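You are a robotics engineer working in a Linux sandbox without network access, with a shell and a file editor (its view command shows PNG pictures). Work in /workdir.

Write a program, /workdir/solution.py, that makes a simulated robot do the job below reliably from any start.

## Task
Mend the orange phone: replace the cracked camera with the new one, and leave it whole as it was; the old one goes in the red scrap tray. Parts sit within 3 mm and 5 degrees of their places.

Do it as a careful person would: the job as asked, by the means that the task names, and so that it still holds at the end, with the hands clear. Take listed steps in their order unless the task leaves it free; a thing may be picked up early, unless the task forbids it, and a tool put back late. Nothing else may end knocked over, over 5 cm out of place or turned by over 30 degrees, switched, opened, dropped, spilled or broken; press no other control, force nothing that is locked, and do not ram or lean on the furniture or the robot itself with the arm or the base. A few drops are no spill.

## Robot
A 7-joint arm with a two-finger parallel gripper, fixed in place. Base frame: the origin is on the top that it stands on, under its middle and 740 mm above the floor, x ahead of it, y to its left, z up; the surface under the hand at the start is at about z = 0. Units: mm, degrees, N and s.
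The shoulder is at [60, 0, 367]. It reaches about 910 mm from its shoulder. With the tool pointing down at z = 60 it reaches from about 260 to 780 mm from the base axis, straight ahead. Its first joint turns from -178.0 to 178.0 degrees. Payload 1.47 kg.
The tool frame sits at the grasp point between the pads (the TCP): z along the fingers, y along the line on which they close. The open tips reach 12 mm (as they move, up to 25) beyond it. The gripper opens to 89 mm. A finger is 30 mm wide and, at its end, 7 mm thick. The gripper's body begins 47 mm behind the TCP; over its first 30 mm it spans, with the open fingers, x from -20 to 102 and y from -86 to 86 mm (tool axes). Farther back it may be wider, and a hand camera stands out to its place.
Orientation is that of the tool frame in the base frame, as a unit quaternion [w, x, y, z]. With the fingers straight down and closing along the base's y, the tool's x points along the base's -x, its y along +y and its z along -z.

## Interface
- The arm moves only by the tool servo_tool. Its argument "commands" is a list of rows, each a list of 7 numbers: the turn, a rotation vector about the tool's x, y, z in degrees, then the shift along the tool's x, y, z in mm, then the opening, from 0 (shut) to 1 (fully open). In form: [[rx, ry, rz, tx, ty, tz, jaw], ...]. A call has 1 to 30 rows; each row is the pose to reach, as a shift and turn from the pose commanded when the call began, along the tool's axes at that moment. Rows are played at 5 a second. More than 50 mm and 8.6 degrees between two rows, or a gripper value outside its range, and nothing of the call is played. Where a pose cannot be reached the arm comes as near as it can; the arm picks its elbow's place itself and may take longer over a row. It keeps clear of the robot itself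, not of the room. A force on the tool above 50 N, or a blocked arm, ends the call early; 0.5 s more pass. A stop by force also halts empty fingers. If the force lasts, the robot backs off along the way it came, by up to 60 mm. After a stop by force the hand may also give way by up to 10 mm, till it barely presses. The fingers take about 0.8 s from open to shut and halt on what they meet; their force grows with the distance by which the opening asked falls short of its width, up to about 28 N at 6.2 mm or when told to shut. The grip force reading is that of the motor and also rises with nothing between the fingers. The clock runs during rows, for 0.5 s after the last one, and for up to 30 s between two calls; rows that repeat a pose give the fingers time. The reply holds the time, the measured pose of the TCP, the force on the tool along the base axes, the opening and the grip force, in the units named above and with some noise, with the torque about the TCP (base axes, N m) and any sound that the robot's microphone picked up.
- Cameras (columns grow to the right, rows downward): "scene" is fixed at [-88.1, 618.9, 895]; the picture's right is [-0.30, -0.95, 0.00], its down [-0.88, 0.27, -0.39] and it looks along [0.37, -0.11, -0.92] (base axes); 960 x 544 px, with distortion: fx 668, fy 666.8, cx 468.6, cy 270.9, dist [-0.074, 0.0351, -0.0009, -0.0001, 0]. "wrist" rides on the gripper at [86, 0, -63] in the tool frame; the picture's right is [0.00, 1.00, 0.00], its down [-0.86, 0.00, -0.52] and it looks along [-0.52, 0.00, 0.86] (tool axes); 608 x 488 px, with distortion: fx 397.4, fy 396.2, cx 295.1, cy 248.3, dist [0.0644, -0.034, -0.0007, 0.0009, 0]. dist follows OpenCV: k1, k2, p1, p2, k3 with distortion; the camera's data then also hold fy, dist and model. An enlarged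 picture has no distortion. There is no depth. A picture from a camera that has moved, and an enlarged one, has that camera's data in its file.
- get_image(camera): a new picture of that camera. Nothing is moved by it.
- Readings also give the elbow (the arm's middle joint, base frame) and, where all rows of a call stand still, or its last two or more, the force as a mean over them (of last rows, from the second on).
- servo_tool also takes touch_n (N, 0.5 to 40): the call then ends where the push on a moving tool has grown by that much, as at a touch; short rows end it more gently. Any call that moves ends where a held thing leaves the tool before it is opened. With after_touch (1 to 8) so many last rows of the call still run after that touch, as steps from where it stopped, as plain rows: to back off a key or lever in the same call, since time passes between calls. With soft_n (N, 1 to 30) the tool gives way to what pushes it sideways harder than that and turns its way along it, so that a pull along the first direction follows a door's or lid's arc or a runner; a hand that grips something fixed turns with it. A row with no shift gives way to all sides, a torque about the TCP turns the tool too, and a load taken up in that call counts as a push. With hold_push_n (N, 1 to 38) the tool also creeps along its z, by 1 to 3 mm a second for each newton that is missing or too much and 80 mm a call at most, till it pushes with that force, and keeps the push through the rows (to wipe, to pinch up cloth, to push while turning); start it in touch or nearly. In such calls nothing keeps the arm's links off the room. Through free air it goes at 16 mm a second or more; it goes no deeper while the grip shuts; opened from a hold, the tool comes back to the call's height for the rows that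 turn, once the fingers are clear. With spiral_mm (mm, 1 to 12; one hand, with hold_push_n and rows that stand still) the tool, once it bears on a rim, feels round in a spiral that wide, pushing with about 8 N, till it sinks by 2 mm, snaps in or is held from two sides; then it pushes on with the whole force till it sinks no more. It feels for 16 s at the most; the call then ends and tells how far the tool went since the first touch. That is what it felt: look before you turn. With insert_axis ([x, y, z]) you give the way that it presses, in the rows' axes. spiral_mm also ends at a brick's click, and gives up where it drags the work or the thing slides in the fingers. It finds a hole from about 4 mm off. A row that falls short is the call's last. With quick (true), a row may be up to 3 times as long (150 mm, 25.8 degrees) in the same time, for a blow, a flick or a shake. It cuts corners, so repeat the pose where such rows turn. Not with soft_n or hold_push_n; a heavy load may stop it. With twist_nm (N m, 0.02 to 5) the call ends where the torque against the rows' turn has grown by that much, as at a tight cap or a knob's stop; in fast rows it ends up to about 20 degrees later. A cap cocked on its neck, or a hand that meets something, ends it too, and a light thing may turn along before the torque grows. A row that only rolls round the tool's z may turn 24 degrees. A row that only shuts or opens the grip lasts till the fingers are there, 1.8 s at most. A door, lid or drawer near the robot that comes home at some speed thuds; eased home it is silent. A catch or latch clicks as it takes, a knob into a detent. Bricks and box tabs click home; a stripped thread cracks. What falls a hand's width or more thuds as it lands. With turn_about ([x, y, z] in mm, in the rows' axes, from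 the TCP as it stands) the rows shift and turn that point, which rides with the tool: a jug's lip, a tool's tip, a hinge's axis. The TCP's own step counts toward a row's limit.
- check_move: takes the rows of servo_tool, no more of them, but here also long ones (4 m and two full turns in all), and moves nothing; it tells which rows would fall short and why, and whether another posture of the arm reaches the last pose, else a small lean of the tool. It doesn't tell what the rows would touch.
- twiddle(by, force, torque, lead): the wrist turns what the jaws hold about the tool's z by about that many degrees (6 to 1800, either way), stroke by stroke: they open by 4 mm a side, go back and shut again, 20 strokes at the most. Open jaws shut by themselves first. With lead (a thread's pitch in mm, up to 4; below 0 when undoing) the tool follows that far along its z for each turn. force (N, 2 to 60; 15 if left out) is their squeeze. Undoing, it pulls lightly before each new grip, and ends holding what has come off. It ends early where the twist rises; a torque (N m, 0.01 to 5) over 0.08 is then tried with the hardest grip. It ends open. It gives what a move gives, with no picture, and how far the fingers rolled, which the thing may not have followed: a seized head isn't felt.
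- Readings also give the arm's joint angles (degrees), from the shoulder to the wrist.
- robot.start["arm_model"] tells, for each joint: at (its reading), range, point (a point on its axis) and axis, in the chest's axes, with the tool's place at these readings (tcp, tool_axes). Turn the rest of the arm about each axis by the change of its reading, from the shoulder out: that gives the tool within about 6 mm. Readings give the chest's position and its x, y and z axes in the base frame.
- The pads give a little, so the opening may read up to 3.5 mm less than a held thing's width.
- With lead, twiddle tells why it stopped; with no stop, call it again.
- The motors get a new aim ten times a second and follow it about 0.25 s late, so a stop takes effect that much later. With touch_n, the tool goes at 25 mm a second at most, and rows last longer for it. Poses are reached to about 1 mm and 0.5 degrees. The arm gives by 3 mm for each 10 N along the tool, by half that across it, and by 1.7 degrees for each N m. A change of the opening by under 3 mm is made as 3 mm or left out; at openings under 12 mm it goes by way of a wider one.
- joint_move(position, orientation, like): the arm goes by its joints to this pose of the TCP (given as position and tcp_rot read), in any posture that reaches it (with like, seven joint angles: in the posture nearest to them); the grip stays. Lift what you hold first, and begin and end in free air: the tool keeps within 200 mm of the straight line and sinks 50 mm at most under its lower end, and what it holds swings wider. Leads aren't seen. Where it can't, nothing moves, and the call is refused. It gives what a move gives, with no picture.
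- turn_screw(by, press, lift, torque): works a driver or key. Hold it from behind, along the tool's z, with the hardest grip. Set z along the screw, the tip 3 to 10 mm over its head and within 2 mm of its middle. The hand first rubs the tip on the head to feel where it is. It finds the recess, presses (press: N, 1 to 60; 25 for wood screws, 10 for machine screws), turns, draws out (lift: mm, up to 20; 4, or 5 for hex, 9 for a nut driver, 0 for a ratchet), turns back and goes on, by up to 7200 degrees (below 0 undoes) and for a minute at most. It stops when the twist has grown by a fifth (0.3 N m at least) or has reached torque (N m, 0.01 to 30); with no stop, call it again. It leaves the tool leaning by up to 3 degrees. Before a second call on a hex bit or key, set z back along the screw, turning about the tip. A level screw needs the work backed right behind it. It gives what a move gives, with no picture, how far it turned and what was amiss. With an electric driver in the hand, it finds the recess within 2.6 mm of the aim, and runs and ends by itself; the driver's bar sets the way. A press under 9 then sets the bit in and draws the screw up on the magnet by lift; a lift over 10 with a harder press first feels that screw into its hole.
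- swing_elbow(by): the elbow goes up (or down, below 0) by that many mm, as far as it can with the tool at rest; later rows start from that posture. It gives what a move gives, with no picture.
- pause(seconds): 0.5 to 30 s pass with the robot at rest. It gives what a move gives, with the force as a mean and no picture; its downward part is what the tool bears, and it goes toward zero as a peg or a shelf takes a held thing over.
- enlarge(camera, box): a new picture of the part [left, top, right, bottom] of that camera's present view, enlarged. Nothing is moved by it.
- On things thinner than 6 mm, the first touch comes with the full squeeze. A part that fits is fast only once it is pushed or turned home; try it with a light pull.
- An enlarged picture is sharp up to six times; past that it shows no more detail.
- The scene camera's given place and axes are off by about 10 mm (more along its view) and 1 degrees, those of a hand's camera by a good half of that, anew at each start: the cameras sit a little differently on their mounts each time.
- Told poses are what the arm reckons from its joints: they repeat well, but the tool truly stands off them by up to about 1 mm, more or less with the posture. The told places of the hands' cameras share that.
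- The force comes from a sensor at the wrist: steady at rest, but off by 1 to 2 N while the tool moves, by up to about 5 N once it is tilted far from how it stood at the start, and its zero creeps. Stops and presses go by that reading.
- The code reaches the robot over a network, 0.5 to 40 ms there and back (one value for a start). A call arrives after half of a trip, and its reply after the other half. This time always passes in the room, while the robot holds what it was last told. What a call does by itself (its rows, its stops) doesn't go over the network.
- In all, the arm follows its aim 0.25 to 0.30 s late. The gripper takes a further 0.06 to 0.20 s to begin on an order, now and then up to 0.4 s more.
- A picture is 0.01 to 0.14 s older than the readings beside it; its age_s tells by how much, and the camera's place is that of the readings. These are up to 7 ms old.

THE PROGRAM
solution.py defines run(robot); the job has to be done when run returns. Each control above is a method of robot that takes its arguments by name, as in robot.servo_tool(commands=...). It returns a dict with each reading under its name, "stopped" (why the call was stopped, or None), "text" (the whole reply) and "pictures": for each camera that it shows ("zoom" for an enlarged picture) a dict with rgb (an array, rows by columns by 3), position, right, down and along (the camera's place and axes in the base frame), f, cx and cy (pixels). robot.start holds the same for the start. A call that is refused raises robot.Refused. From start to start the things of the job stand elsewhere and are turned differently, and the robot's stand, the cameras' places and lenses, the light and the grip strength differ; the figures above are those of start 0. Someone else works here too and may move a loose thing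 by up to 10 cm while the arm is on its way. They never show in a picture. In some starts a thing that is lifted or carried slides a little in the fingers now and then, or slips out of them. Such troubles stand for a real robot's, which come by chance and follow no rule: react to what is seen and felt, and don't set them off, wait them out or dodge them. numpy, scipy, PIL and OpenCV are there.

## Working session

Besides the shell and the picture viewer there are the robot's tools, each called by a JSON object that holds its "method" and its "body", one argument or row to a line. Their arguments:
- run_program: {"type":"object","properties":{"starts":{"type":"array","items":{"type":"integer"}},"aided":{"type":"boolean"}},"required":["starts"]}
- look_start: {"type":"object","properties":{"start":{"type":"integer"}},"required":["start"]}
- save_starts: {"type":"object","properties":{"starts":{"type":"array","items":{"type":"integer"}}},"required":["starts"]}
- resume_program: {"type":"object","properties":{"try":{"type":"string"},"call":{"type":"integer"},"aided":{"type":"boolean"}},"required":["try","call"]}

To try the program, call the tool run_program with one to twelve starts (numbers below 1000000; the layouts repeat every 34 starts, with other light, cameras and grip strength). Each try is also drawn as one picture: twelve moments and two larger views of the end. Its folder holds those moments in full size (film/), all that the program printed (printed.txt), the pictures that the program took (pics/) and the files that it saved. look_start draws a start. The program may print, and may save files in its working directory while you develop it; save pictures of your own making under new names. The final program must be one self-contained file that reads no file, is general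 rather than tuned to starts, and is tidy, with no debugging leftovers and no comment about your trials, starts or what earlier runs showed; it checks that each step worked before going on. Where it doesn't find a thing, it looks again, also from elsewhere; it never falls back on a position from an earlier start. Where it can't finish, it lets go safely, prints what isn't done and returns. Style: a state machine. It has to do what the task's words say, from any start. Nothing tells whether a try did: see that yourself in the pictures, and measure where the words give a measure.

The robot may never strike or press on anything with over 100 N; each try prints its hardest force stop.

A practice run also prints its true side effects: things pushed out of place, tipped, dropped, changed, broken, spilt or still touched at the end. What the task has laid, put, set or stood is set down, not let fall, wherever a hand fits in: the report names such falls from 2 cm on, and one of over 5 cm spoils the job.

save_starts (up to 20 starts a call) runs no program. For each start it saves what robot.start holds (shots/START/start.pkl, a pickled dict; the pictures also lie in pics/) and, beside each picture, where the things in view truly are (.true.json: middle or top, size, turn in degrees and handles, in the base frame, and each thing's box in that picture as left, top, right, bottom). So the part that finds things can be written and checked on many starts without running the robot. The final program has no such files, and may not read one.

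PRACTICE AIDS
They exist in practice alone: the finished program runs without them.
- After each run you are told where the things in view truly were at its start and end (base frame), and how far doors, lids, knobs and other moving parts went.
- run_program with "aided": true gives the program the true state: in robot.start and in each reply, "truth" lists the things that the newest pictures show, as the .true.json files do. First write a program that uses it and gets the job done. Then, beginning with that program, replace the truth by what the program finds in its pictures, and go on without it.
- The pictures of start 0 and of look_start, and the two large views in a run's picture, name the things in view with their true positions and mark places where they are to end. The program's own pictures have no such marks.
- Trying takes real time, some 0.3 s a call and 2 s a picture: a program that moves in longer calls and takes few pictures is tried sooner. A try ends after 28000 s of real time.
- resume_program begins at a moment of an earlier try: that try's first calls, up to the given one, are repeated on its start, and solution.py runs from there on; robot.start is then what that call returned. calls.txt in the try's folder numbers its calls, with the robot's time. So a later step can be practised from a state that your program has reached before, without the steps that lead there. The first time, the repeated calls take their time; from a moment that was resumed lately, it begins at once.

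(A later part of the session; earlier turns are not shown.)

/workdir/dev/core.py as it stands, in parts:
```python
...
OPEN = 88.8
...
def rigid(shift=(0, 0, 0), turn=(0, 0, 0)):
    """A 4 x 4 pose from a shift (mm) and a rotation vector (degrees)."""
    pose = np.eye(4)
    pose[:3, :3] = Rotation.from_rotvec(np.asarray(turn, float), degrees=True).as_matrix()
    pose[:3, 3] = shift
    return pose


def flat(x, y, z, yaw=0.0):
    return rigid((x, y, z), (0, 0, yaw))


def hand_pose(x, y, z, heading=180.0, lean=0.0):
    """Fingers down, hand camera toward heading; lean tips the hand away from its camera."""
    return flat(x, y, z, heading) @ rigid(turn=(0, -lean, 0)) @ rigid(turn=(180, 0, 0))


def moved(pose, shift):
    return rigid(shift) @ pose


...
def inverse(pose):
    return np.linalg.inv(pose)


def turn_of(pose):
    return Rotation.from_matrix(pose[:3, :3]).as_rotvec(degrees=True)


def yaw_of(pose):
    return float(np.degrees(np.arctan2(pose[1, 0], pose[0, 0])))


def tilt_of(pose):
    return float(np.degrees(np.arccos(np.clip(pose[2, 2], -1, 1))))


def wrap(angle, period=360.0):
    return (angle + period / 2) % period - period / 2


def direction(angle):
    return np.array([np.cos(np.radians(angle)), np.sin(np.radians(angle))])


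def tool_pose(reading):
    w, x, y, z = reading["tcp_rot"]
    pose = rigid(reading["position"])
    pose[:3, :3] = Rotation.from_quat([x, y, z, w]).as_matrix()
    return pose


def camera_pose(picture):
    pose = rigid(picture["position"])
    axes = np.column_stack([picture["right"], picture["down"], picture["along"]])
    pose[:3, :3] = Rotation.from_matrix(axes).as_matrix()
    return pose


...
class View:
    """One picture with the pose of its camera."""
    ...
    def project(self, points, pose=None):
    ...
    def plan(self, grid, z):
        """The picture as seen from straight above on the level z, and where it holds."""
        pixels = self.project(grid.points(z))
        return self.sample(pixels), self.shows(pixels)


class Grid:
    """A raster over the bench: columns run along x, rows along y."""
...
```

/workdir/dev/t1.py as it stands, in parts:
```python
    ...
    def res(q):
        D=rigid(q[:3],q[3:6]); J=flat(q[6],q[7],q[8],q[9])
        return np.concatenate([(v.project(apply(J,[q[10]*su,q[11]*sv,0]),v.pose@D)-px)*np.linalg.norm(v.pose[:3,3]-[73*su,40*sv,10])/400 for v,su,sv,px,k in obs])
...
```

```bash
cd /workdir && cat > dev/off.py <<'E'
import pickle,sys,json,glob
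sys.path.insert(0,'dev')
from core import *
from PIL import Image
np.set_printoptions(suppress=True,linewidth=170,precision=2)
F0=flat(220-0.64,520-0.06,0,0); D0=rigid([-0.1-2.2,-1.16+2.2*0,8.64],[-0.19,0.37,-0.34])
def load(path):
    p=json.load(open(path[:-4]+'.json')); p['rgb']=np.array(Image.open(path).convert('RGB')); return p
def ruled(im,g,every=5):
    im=np.clip(im*1.3,0,255).astype(np.uint8).copy(); o=im.copy()
    for ax in (0,1):
        for t in np.arange(np.ceil(g.low[ax]/every)*every,g.low[ax]+g.step*g.shape[1-ax],every):
            c=int(round((t-g.low[ax])/g.step))
            cv2.line(o,(c,0) if ax==0 else (0,c),(c,9999) if ax==0 else (9999,c),(0,255,255),1)
            cv2.putText(im,str(int(t)),(c+2,10) if ax==0 else (0,c-2),0,0.35,(255,255,0))
    return cv2.addWeighted(im,0.75,o,0.25,0)
E
cat >> dev/t1.py <<'E'
    def res2(q): return res(np.r_[q[:8],12,q[8],72,42])
    sol=least_squares(res2,[0]*9); print('   fixed',np.sqrt(np.mean(sol.fun**2)).round(3),sol.x)
E
python3 dev/t1.py | grep fixed; ls runs/007_start0/pics/*.png runs/012_start0/pics/*.png runs/02[34]_start0/pics/*.png runs/01[3-9]_start0/pics/*.png| sed 's/runs.//;s/_start0.pics//;s/.png//' | tr '\n' ' '
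```

```text
   fixed 0.29 [-0.12 -3.79 10.88 -0.36  0.37 -0.34 -0.69 -0.07  0.  ]
   fixed 0.107 [-2.52  3.14 -9.36 -0.19  0.44  0.78  0.73 -0.22  0.01]
   fixed 0.177 [-0.71  6.04  8.91  0.54 -0.59  0.12  0.99  1.14  0.17]
   fixed 0.221 [ 0.86 -0.27  2.84 -0.18 -0.22 -0.14 -0.95  0.19  0.13]
007/117_zoom 007/120_wrist 007/121_zoom 007/123_wrist 007/124_zoom 007/133_wrist 007/134_zoom 007/142_wrist 007/143_zoom 007/146_wrist 007/147_zoom 007/149_wrist 007/150_zoom 007/152_wrist 007/153_zoom 007/156_wrist 007/157_zoom 012/118_zoom 012/139_wrist 012/140_zoom 012/153_wrist 012/154_zoom 012/158_wrist 012/159_zoom 013/259_wrist 014/261_wrist 015/262_wrist 015/364_wrist 015/365_zoom 016/262_wrist 016/316_wrist 017/499_wrist 017/510_wrist 018/585_wrist 023/509_wrist 023/510_zoom 023/521_wrist 023/522_zoom 024/512_wrist 024/518_wrist 024/521_wrist 024/525_wrist 024/584_wrist 024/585_zoom 
```

```bash
cd /workdir && cat > dev/hand.py <<'E'


# ---------------------------------------------------------------- motion

class Trouble(Exception):
    """A step did not work; the state machine decides what comes next."""


class Hand:
    """Moves the tool. Poses are given in the working frame."""

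    def __init__(self, robot):
        self.robot = robot
        self.reading = robot.start
        self.frame = np.eye(4)
        self.opening = OPEN
        self.sounds = ""

    @property
    def pose(self):
        return inverse(self.frame) @ tool_pose(self.reading)

    @property
    def height(self):
        return self.pose[2, 3]

    @property
    def width(self):
        return self.reading["width"]

    @property
    def force(self):
        return np.asarray(self.reading.get("mean force", self.reading["contact_force"])) @ self.frame[:3, :3]

    def heard(self, sound):
        return sound in self.sounds

    def play(self, steps, **options):
        """Plays rows of (turn, shift) along the tool's axes; tells why they were cut short."""
        jaw = float(np.clip(self.opening / OPEN, 0, 1))
        rows = [[*map(float, step), jaw] for step in steps]
        self.reading = self.robot.servo_tool(commands=rows, **options)
        self.sounds += str(self.reading.get("heard", ""))
        return self.reading["stopped"]

    def rest(self, rows=2, **options):
        return self.play(np.zeros((rows, 6)), **options)

    def set_opening(self, opening, rows=2):
        self.opening = min(opening, OPEN)
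        self.rest(rows)

    def offset_to(self, goal):
        offset = inverse(self.pose) @ goal
        return np.r_[turn_of(offset), offset[:3, 3]]

    def move(self, goal, step=40.0, **options):
        """Goes straight to a pose, in as many calls as that takes."""
        while True:
            offset = self.offset_to(goal)
            turn = 7.5 if np.hypot(*offset[:2]) > 2 else 8.2
            count = int(max(1, np.ceil(np.linalg.norm(offset[3:]) / step), np.ceil(np.linalg.norm(offset[:3]) / turn)))
            shares = np.arange(1, count + 1) / count
            if count > 1:
                shares = np.r_[0.4 / count, shares[:-1], 1 - 0.4 / count, 1]
            stopped = self.play(np.outer(shares[:30], offset), **options)
            if stopped or len(shares) <= 30:
                return stopped

    def shift(self, by, step=40.0, **options):
        return self.move(moved(self.pose, by), step, **options)

    def settle(self, goal, within=0.25, tries=7):
        """Creeps up on a pose until the measured pose agrees with it."""
        for attempt in range(tries):
            offset = self.offset_to(goal)
            if np.hypot(*offset[3:5]) < within and abs(offset[5]) < 2 * within and np.abs(offset[:3]).max() < within:
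                return
            if np.linalg.norm(offset[3:]) > 3 or np.linalg.norm(offset[:3]) > 2:
                self.move(goal, 20)
            else:
                self.play([0.65 * offset] * 2)

    def touch_down(self, depth, force=2.5, step=1.0):
        """Sinks by up to depth; true if something was met on the way."""
        down = self.pose[:3, :3].T @ [0, 0, -1]
        while depth > 1e-6:
            count = int(min(30, np.ceil(depth / step)))
            stretch = min(depth, count * step)
            if self.play([np.r_[0, 0, 0, down * stretch * k / count] for k in range(1, count + 1)], touch_n=force):
                return True
            depth -= stretch
        return False

    def unload(self):
        """Lets a push die away, so that the hand does not jump when the grip opens."""
        for _ in range(6):
            self.rest(6, hold_push_n=1, soft_n=1)
            if np.linalg.norm(self.force) < 2.5:
                return
E
cat > dev/e1.py <<'E'

import pickle
np.set_printoptions(suppress=True,linewidth=170,precision=1)
def st(h,t=''): print(t,h.pose[:3,3],round(yaw_of(h.pose),1),'F',h.force,'w',h.width,h.sounds,(h.reading['stopped'] or '')[:50]); h.sounds=''
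def zoom(robot,h,r,P,half,D):
    p=r['pictures']['wrist']; v=View(p,inverse(h.frame)@camera_pose(p)@D); c=v.project(np.array(P,float)); s=half*400/np.linalg.norm(v.pose[:3,3]-P)
    return robot.enlarge(camera='wrist',box=[int(max(0,c[0]-s)),int(max(0,c[1]-0.8*s)),int(min(607,c[0]+s)),int(min(487,c[1]+0.8*s))])
def run(robot):
    h=Hand(robot); h.frame=flat(520,-220,0,-90)@flat(0.73,-0.22,0); D=rigid([-2.52,3.14,-9.36],[-0.19,0.44,0.78])
    h.shift([0,0,370-h.height]); G=h.frame@hand_pose(-60,-20,370); az=np.degrees(np.arctan2(G[1,3],G[0,3]-60))
    x,y,z,w=Rotation.from_matrix(G[:3,:3]).as_quat()
    h.reading=robot.joint_move(position=G[:3,3].tolist(),orientation=[w,x,y,z],like=[az,10,0,100,0,70,wrap(az-yaw_of(G))])
    data={}
    def shot(name,P=None,half=None):
        r=robot.get_image(camera='wrist'); data[name]=(h.reading,r['pictures']['wrist'],zoom(robot,h,r,P,half,D)['pictures']['zoom'] if P else None)
    h.move(hand_pose(0,0,150))
    for k in range(3):
        a=h.pose[:3,3]; p=robot.get_image(camera='wrist')['pictures']['wrist']; print('drift',np.round(a,2).tolist(),np.round((inverse(tool_pose(h.reading))@camera_pose(p))[:3,3],2).tolist()); h.reading=robot.pause(seconds=0.5)
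    for name,u,w,z,top,half,spot in [('case',0,62,47.5,36,75,(10,-205)),('shell',0,58,48.4,35,75,(10,-125)),('shield',37,54,50.5,33,40,(105,-205)),('bracket',48,48,51.8,32,35,(105,-125))]:
        h.opening=OPEN; h.move(hand_pose(u+25,0,110)); shot(name+' seated',(u,0,top),half)
        h.opening=w+9; h.settle(hand_pose(u,0,z+16)); h.touch_down(16,4,2); st(h,name); h.set_opening(0,4); st(h); shot(name+' gripped',(u,0,top),half)
        h.shift([0,0,20],2); st(h); shot(name+' held',(u,0,top+20),half)
        h.move(hand_pose(*spot,z+20)); h.move(hand_pose(*spot,z-15),10); h.touch_down(15); st(h,'laid'); h.set_opening(w+9); h.shift([0,0,40],10)
        h.opening=OPEN; h.move(hand_pose(spot[0]+25,spot[1],85)); shot(name+' laid',(*spot,10),half)
    h.move(hand_pose(48,21,100,180)); h.opening=17.5; h.move(hand_pose(48,21,75,90)); shot('camera seated',(48,15,31),20)
    h.settle(hand_pose(48,21,58,90)); h.touch_down(9); st(h,'board'); h.shift([0,0,1.6]); st(h); h.set_opening(0,4); st(h); home=h.pose; shot('camera gripped',(48,15,31),20)
    h.shift([0,0,15],2); st(h); shot('camera held',(48,15,46),20)
    h.move(hand_pose(97,106,68,90)); shot('tray'); h.move(hand_pose(97,106,40,90),10); h.touch_down(15); st(h,'tray'); h.set_opening(20); h.shift([0,0,40],10); shot('in tray',(97,106,6),30)
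    pickle.dump((h.frame,D,data,home),open('data.pkl','wb'))
    h.opening=30; h.move(hand_pose(-124,-25,75,107)); shot('new',(-124,-25,4),20)
    pickle.dump((h.frame,D,data,home),open('data.pkl','wb'))
E
cat dev/core.py dev/hand.py dev/e1.py > solution.py
```

```text
(no output)
```

{"method": "run_program", "body": {
  "starts": [1],
  "aided": true
}}

```text
start 1: the program ran to its end; ended at 144 s after 136 calls; force stops 0; side effects: none; picture: runs/027_start1/film.png
truly, at the start (base frame, mm): opened chassis middle [520.0, -220.0, 23.0], turned -180.0 degrees; rear shell middle [520.0, -220.0, 30.0], turned -180.0 degrees; new camera middle [495.0, -96.0, 2.0], turned 107.0 degrees; bumper case middle [520.0, -220.0, 31.0], turned -180.0 degrees; red scrap tray top [626.0, -317.0, 4.0], turned -126.0 degrees
truly, at the end (base frame, mm): opened chassis middle [520.0, -220.0, 23.0], turned 180.0 degrees; customer board middle [520.0, -257.0, 26.0], turned 180.0 degrees; lower board middle [520.0, -172.0, 26.0], turned 180.0 degrees; fitted battery middle [520.0, -209.0, 28.0], turned 180.0 degrees; lens bracket middle [395.0, -327.0, 5.0], turned 180.0 degrees; top shield middle [316.0, -326.0, 7.0], turned -180.0 degrees; speaker box middle [520.0, -172.0, 29.0], turned 180.0 degrees; rear shell middle [395.0, -231.0, 7.0], turned 180.0 degrees; new camera middle [495.0, -96.0, 2.0], turned 107.0 degrees; second camera middle [519.0, -268.0, 29.0], turned 180.0 degrees; third camera middle [505.0, -268.0, 29.0], turned 180.0 degrees; chip can middle [531.0, -246.0, 29.0], turned 180.0 degrees; sim reader middle [508.0, -246.0, 29.0], turned 180.0 degrees; usb socket middle [520.0, -172.0, 29.0], turned 180.0 degrees; audio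 jack middle [503.0, -172.0, 29.0], turned 180.0 degrees; bumper case middle [315.0, -231.0, 8.0], turned -180.0 degrees
drift [-1.43, 0.42, 149.3] [85.36, 0.23, -61.84]
drift [-1.53, 0.12, 149.5] [85.46, -0.01, -61.74]
drift [-1.53, 0.12, 149.5] [85.46, -0.01, -61.74]
case [ 0.1  0.5 48.2] 180.0 F [-0.1  0.1  0.5] w 70.8  
 [-0.   0.2 47.7] 180.0 F [-0.1  0.1  0.6] w 61.6  
 [ 0.2 -0.4 67.3] -179.8 F [ 0.3  0.3 -0.4] w 61.6 pop 
laid [  11.1 -204.3   25. ] -179.8 F [0.  0.3 0.5] w 61.6  stopped in row 10: the force on the tool changed b
shell [ 0.2  0.4 48.9] 179.9 F [0.  0.1 0.5] w 66.9  
 [ 0.2  0.3 49. ] 179.9 F [0.2 0.  0.6] w 58.0  
 [ 0.5  0.1 68.8] 179.9 F [0.2 0.2 0.1] w 58.0 pop 
laid [  10.7 -125.2   27.3] 179.8 F [ 0.1 -0.1  0.3] w 58.0  stopped in row 9: the force on the tool changed by
shield [36.8  0.  50.2] -179.7 F [ 0.6 -0.   0.3] w 62.7  
 [37.   0.1 50.7] 179.9 F [0.8 0.1 0.4] w 54.0  
 [36.3 -0.3 70.4] 179.8 F [0.4 0.3 0. ] w 54.0 pop 
laid [ 105.6 -204.3   28.7] -179.7 F [ 0.3 -0.   0.6] w 54.0  stopped in row 9: the force on the tool changed by
bracket [47.4  0.2 51.4] 180.0 F [ 0.2 -0.3  0.1] w 56.8  
 [47.4  0.3 51.4] -179.9 F [ 0.2 -0.2  0.4] w 47.9  
 [47.3  0.2 72. ] -179.9 F [-0.1  0.   0.2] w 47.9 pop 
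laid [ 105.6 -124.6   26.7] -180.0 F [ 0.3 -0.4  0.8] w 47.9  stopped in row 13: the force on the tool changed b
board [48.3 21.2 51.6] 90.1 F [ 0.3 -0.3  0.6] w 17.6  stopped in row 9: the force on the tool changed by
 [48.3 21.1 52.5] 90.1 F [ 0.5 -0.2  0.3] w 17.6  
 [47.7 20.9 53.6] 90.1 F [-0.6 -0.3  0.3] w 12.9  
 [48.3 20.6 68.2] 90.1 F [0.2 0.1 0.6] w 12.9 pop 
tray [ 97.9 106.8  30.9] 89.7 F [0.2 0.1 0.4] w 12.9  stopped in row 13: the force on the tool changed b
```

```bash
cd /workdir && cat > dev/t2.py <<'E'
from off import *
F,D,data,home=pickle.load(open('runs/027_start1/data.pkl','rb'))
def V(n,i=2): p=data[n][i]; return View(p,inverse(F)@camera_pose(p)@D)
ims=[]
for n,lo,hi,z,s in [('case seated',(-70,-36),(70,36),36.5,0.14),('shell seated',(-70,-36),(70,36),35,0.14)]:
    g=Grid(lo,hi,s); ims.append(ruled(V(n).plan(g,z)[0],g))
a=np.hstack(ims); ims=[]
for n,lo,hi,z,s in [('shield seated',(12,-30),(62,30),33.6,0.075),('bracket seated',(25,-30),(75,30),32.6,0.075),('camera seated',(38,3),(58,27),31.3,0.03)]:
    g=Grid(lo,hi,s); ims.append(ruled(V(n).plan(g,z)[0],g,5 if s>0.05 else 2)[:800])
b=np.hstack(ims); w=min(a.shape[1],b.shape[1])
Image.fromarray(np.vstack([a[:,:w],b[:,:w]])).save('/tmp/m1.png')
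names=[n for n in data if 'held' in n or 'gripped' in n or 'laid' in n]+['new','in tray']
rows=[np.hstack([cv2.resize(data[n][2]['rgb'],(400,320)) for n in (names+names)[k:k+5]]) for k in range(0,len(names),5)]
Image.fromarray(np.vstack(rows)).save('/tmp/m2.png'); print(names)
E
PYTHONPATH=dev python3 dev/t2.py
```

```text
Traceback (most recent call last):
  File "/workdir/dev/t2.py", line 1, in <module>
    from off import *
  File "/workdir/dev/off.py", line 3, in <module>
    from core import *
  File "/workdir/dev/core.py", line 1, in <module>
    import cv2
ModuleNotFoundError: No module named 'cv2'
```

View /tmp/m1.png

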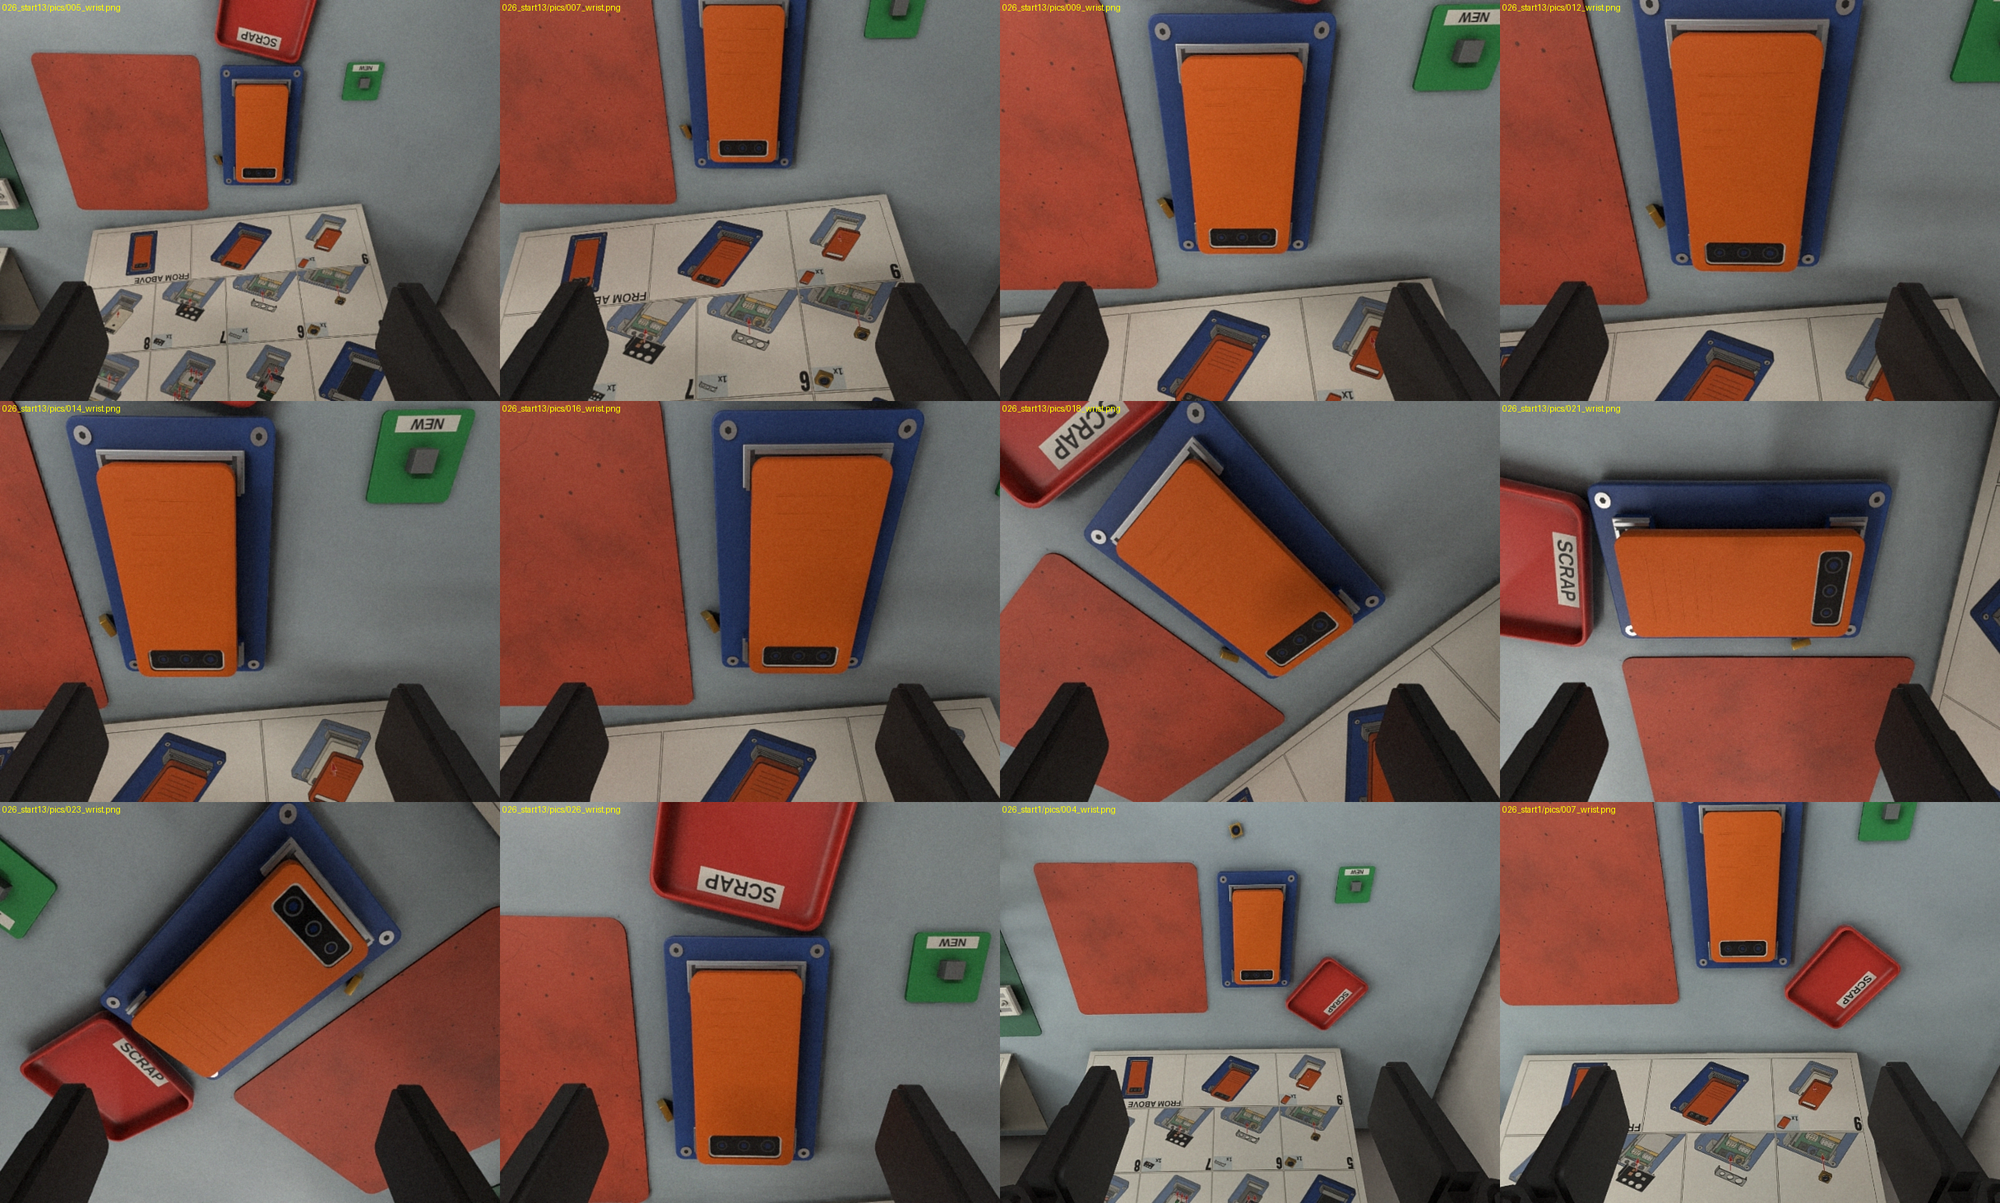

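View /tmp/m2.png

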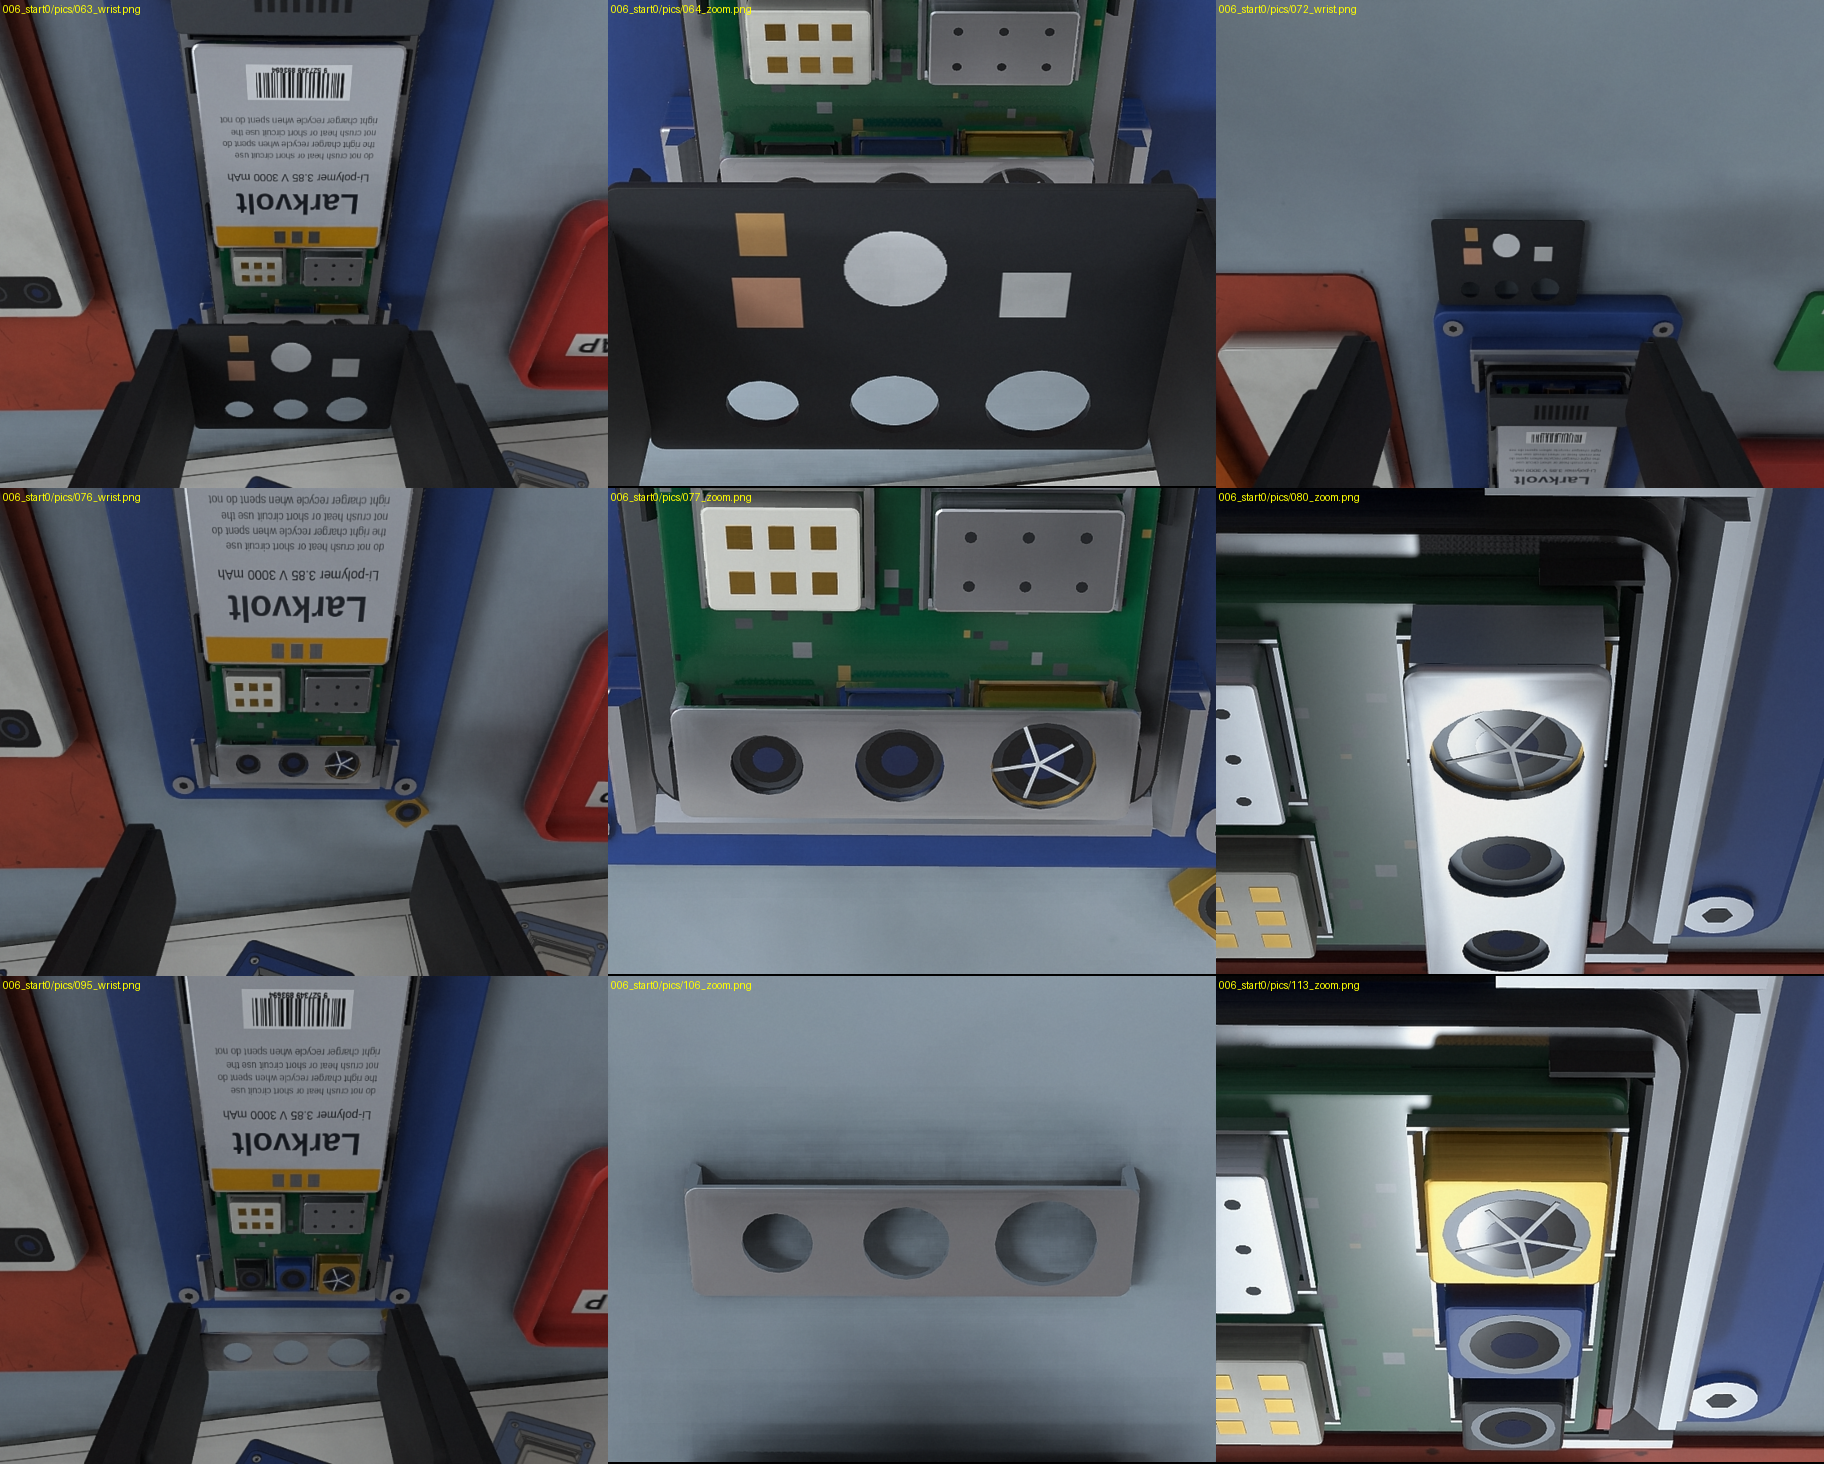

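```bash
cd /workdir && rm -f /tmp/m1.png /tmp/m2.png; python3 dev/t2.py
```

```text
['case gripped', 'case held', 'case laid', 'shell gripped', 'shell held', 'shell laid', 'shield gripped', 'shield held', 'shield laid', 'bracket gripped', 'bracket held', 'bracket laid', 'camera gripped', 'camera held', 'new', 'in tray']
```

View /tmp/m1.png

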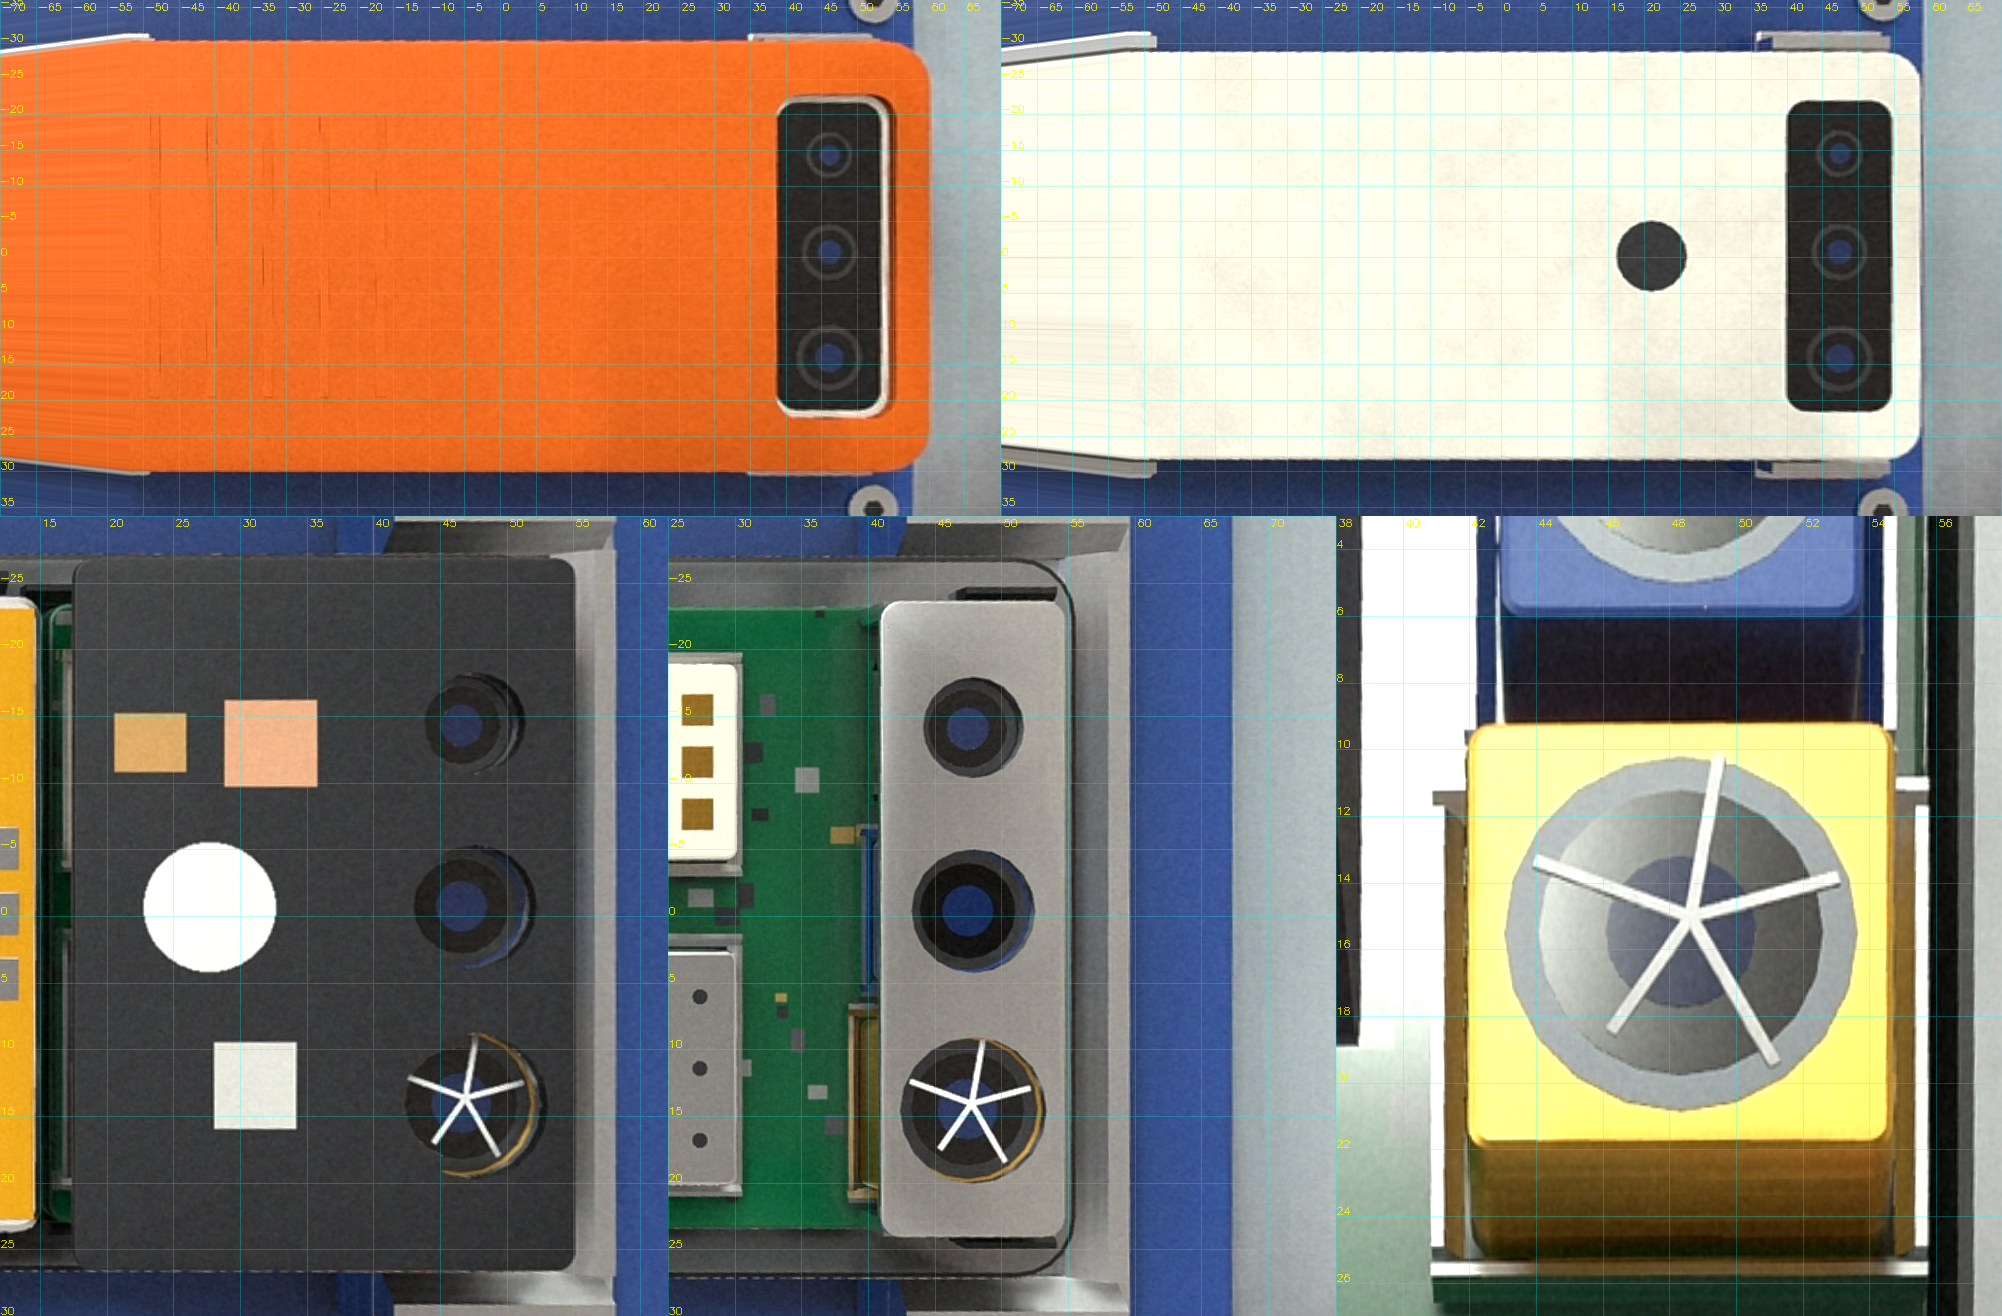

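View /tmp/m2.png

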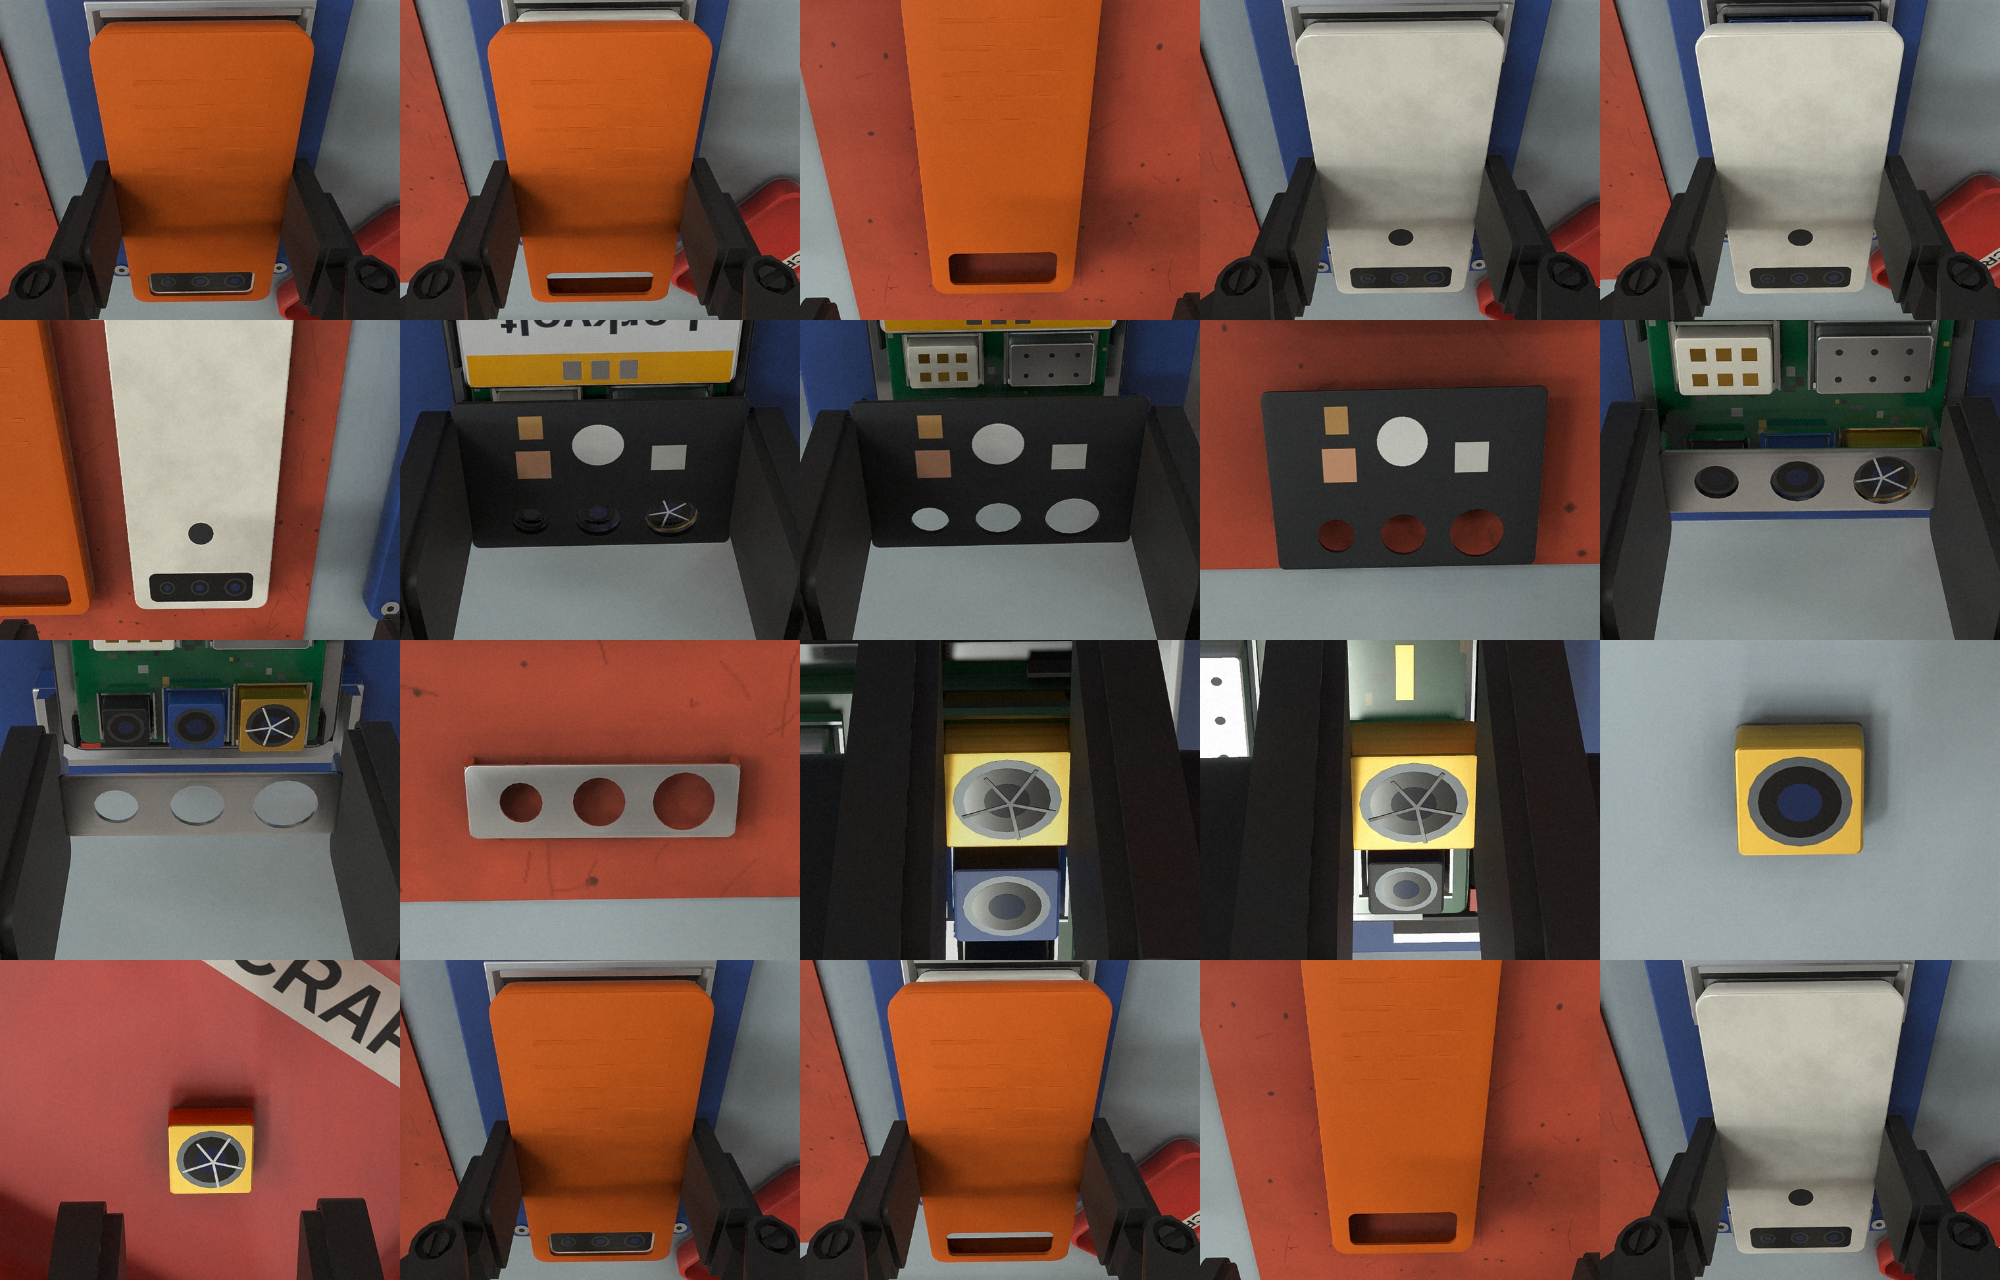

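```bash
cd /workdir
cat > dev/e1.py <<'E'

np.set_printoptions(suppress=True,linewidth=170,precision=1)
def st(h,t=''): print(t,h.pose[:3,3],round(yaw_of(h.pose),1),'F',h.force,'w',h.width,h.sounds,(h.reading['stopped'] or '')[:40]); h.sounds=''
def run(robot):
    h=Hand(robot); h.frame=flat(520,-220,0,-90)@flat(0.73,-0.22,0); h.opening=30; h.rest()
    p=np.array([-124.7,-25])+6*direction(107)
    h.opening=19; h.settle(hand_pose(*p,33,107)); h.touch_down(12); st(h,'table'); h.shift([0,0,1.2]); h.set_opening(0,4); st(h)
    h.shift([0,0,45],8); h.move(hand_pose(48,21,70,90)); h.settle(hand_pose(47.9,20.9,58,90)); h.touch_down(8); st(h,'touch')
    h.rest(3,hold_push_n=6,spiral_mm=3); st(h,'spiral'); print(h.reading['stopped'])
    for F in (10,16,22,28,34):
        h.rest(5,hold_push_n=F,soft_n=2); s=h.sounds; st(h,F)
        if s: break
    h.unload(); h.set_opening(18); h.shift([0,0,30],10); r=robot.get_image(camera='wrist'); print([t for t in r['truth'] if t['name']=='new camera'])
    h.opening=13; h.move(hand_pose(-100,30,150,90)); h.move(hand_pose(-270,100,150,90))
    for lean in (55,65,70,75,80,85):
        z=25.2*np.cos(np.radians(lean))+15*np.sin(np.radians(lean))
        h.move(hand_pose(-270,100,z+45,90,lean)); h.touch_down(50,2,2); st(h,f'lean {lean} expect {z:.1f}'); print('   ',h.reading['joint angles'],round(tilt_of(h.pose),1))
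        if lean in(70,80): robot.get_image(camera='scene')
        h.shift([0,0,30],10)
E
cat dev/core.py dev/hand.py dev/e1.py > solution.py; tail -3 runs/027_start1/calls.txt | cut -c1-100
```

```text
134 144.0 s servo_tool
135 144.0 s get_image
136 144.0 s enlarge
```

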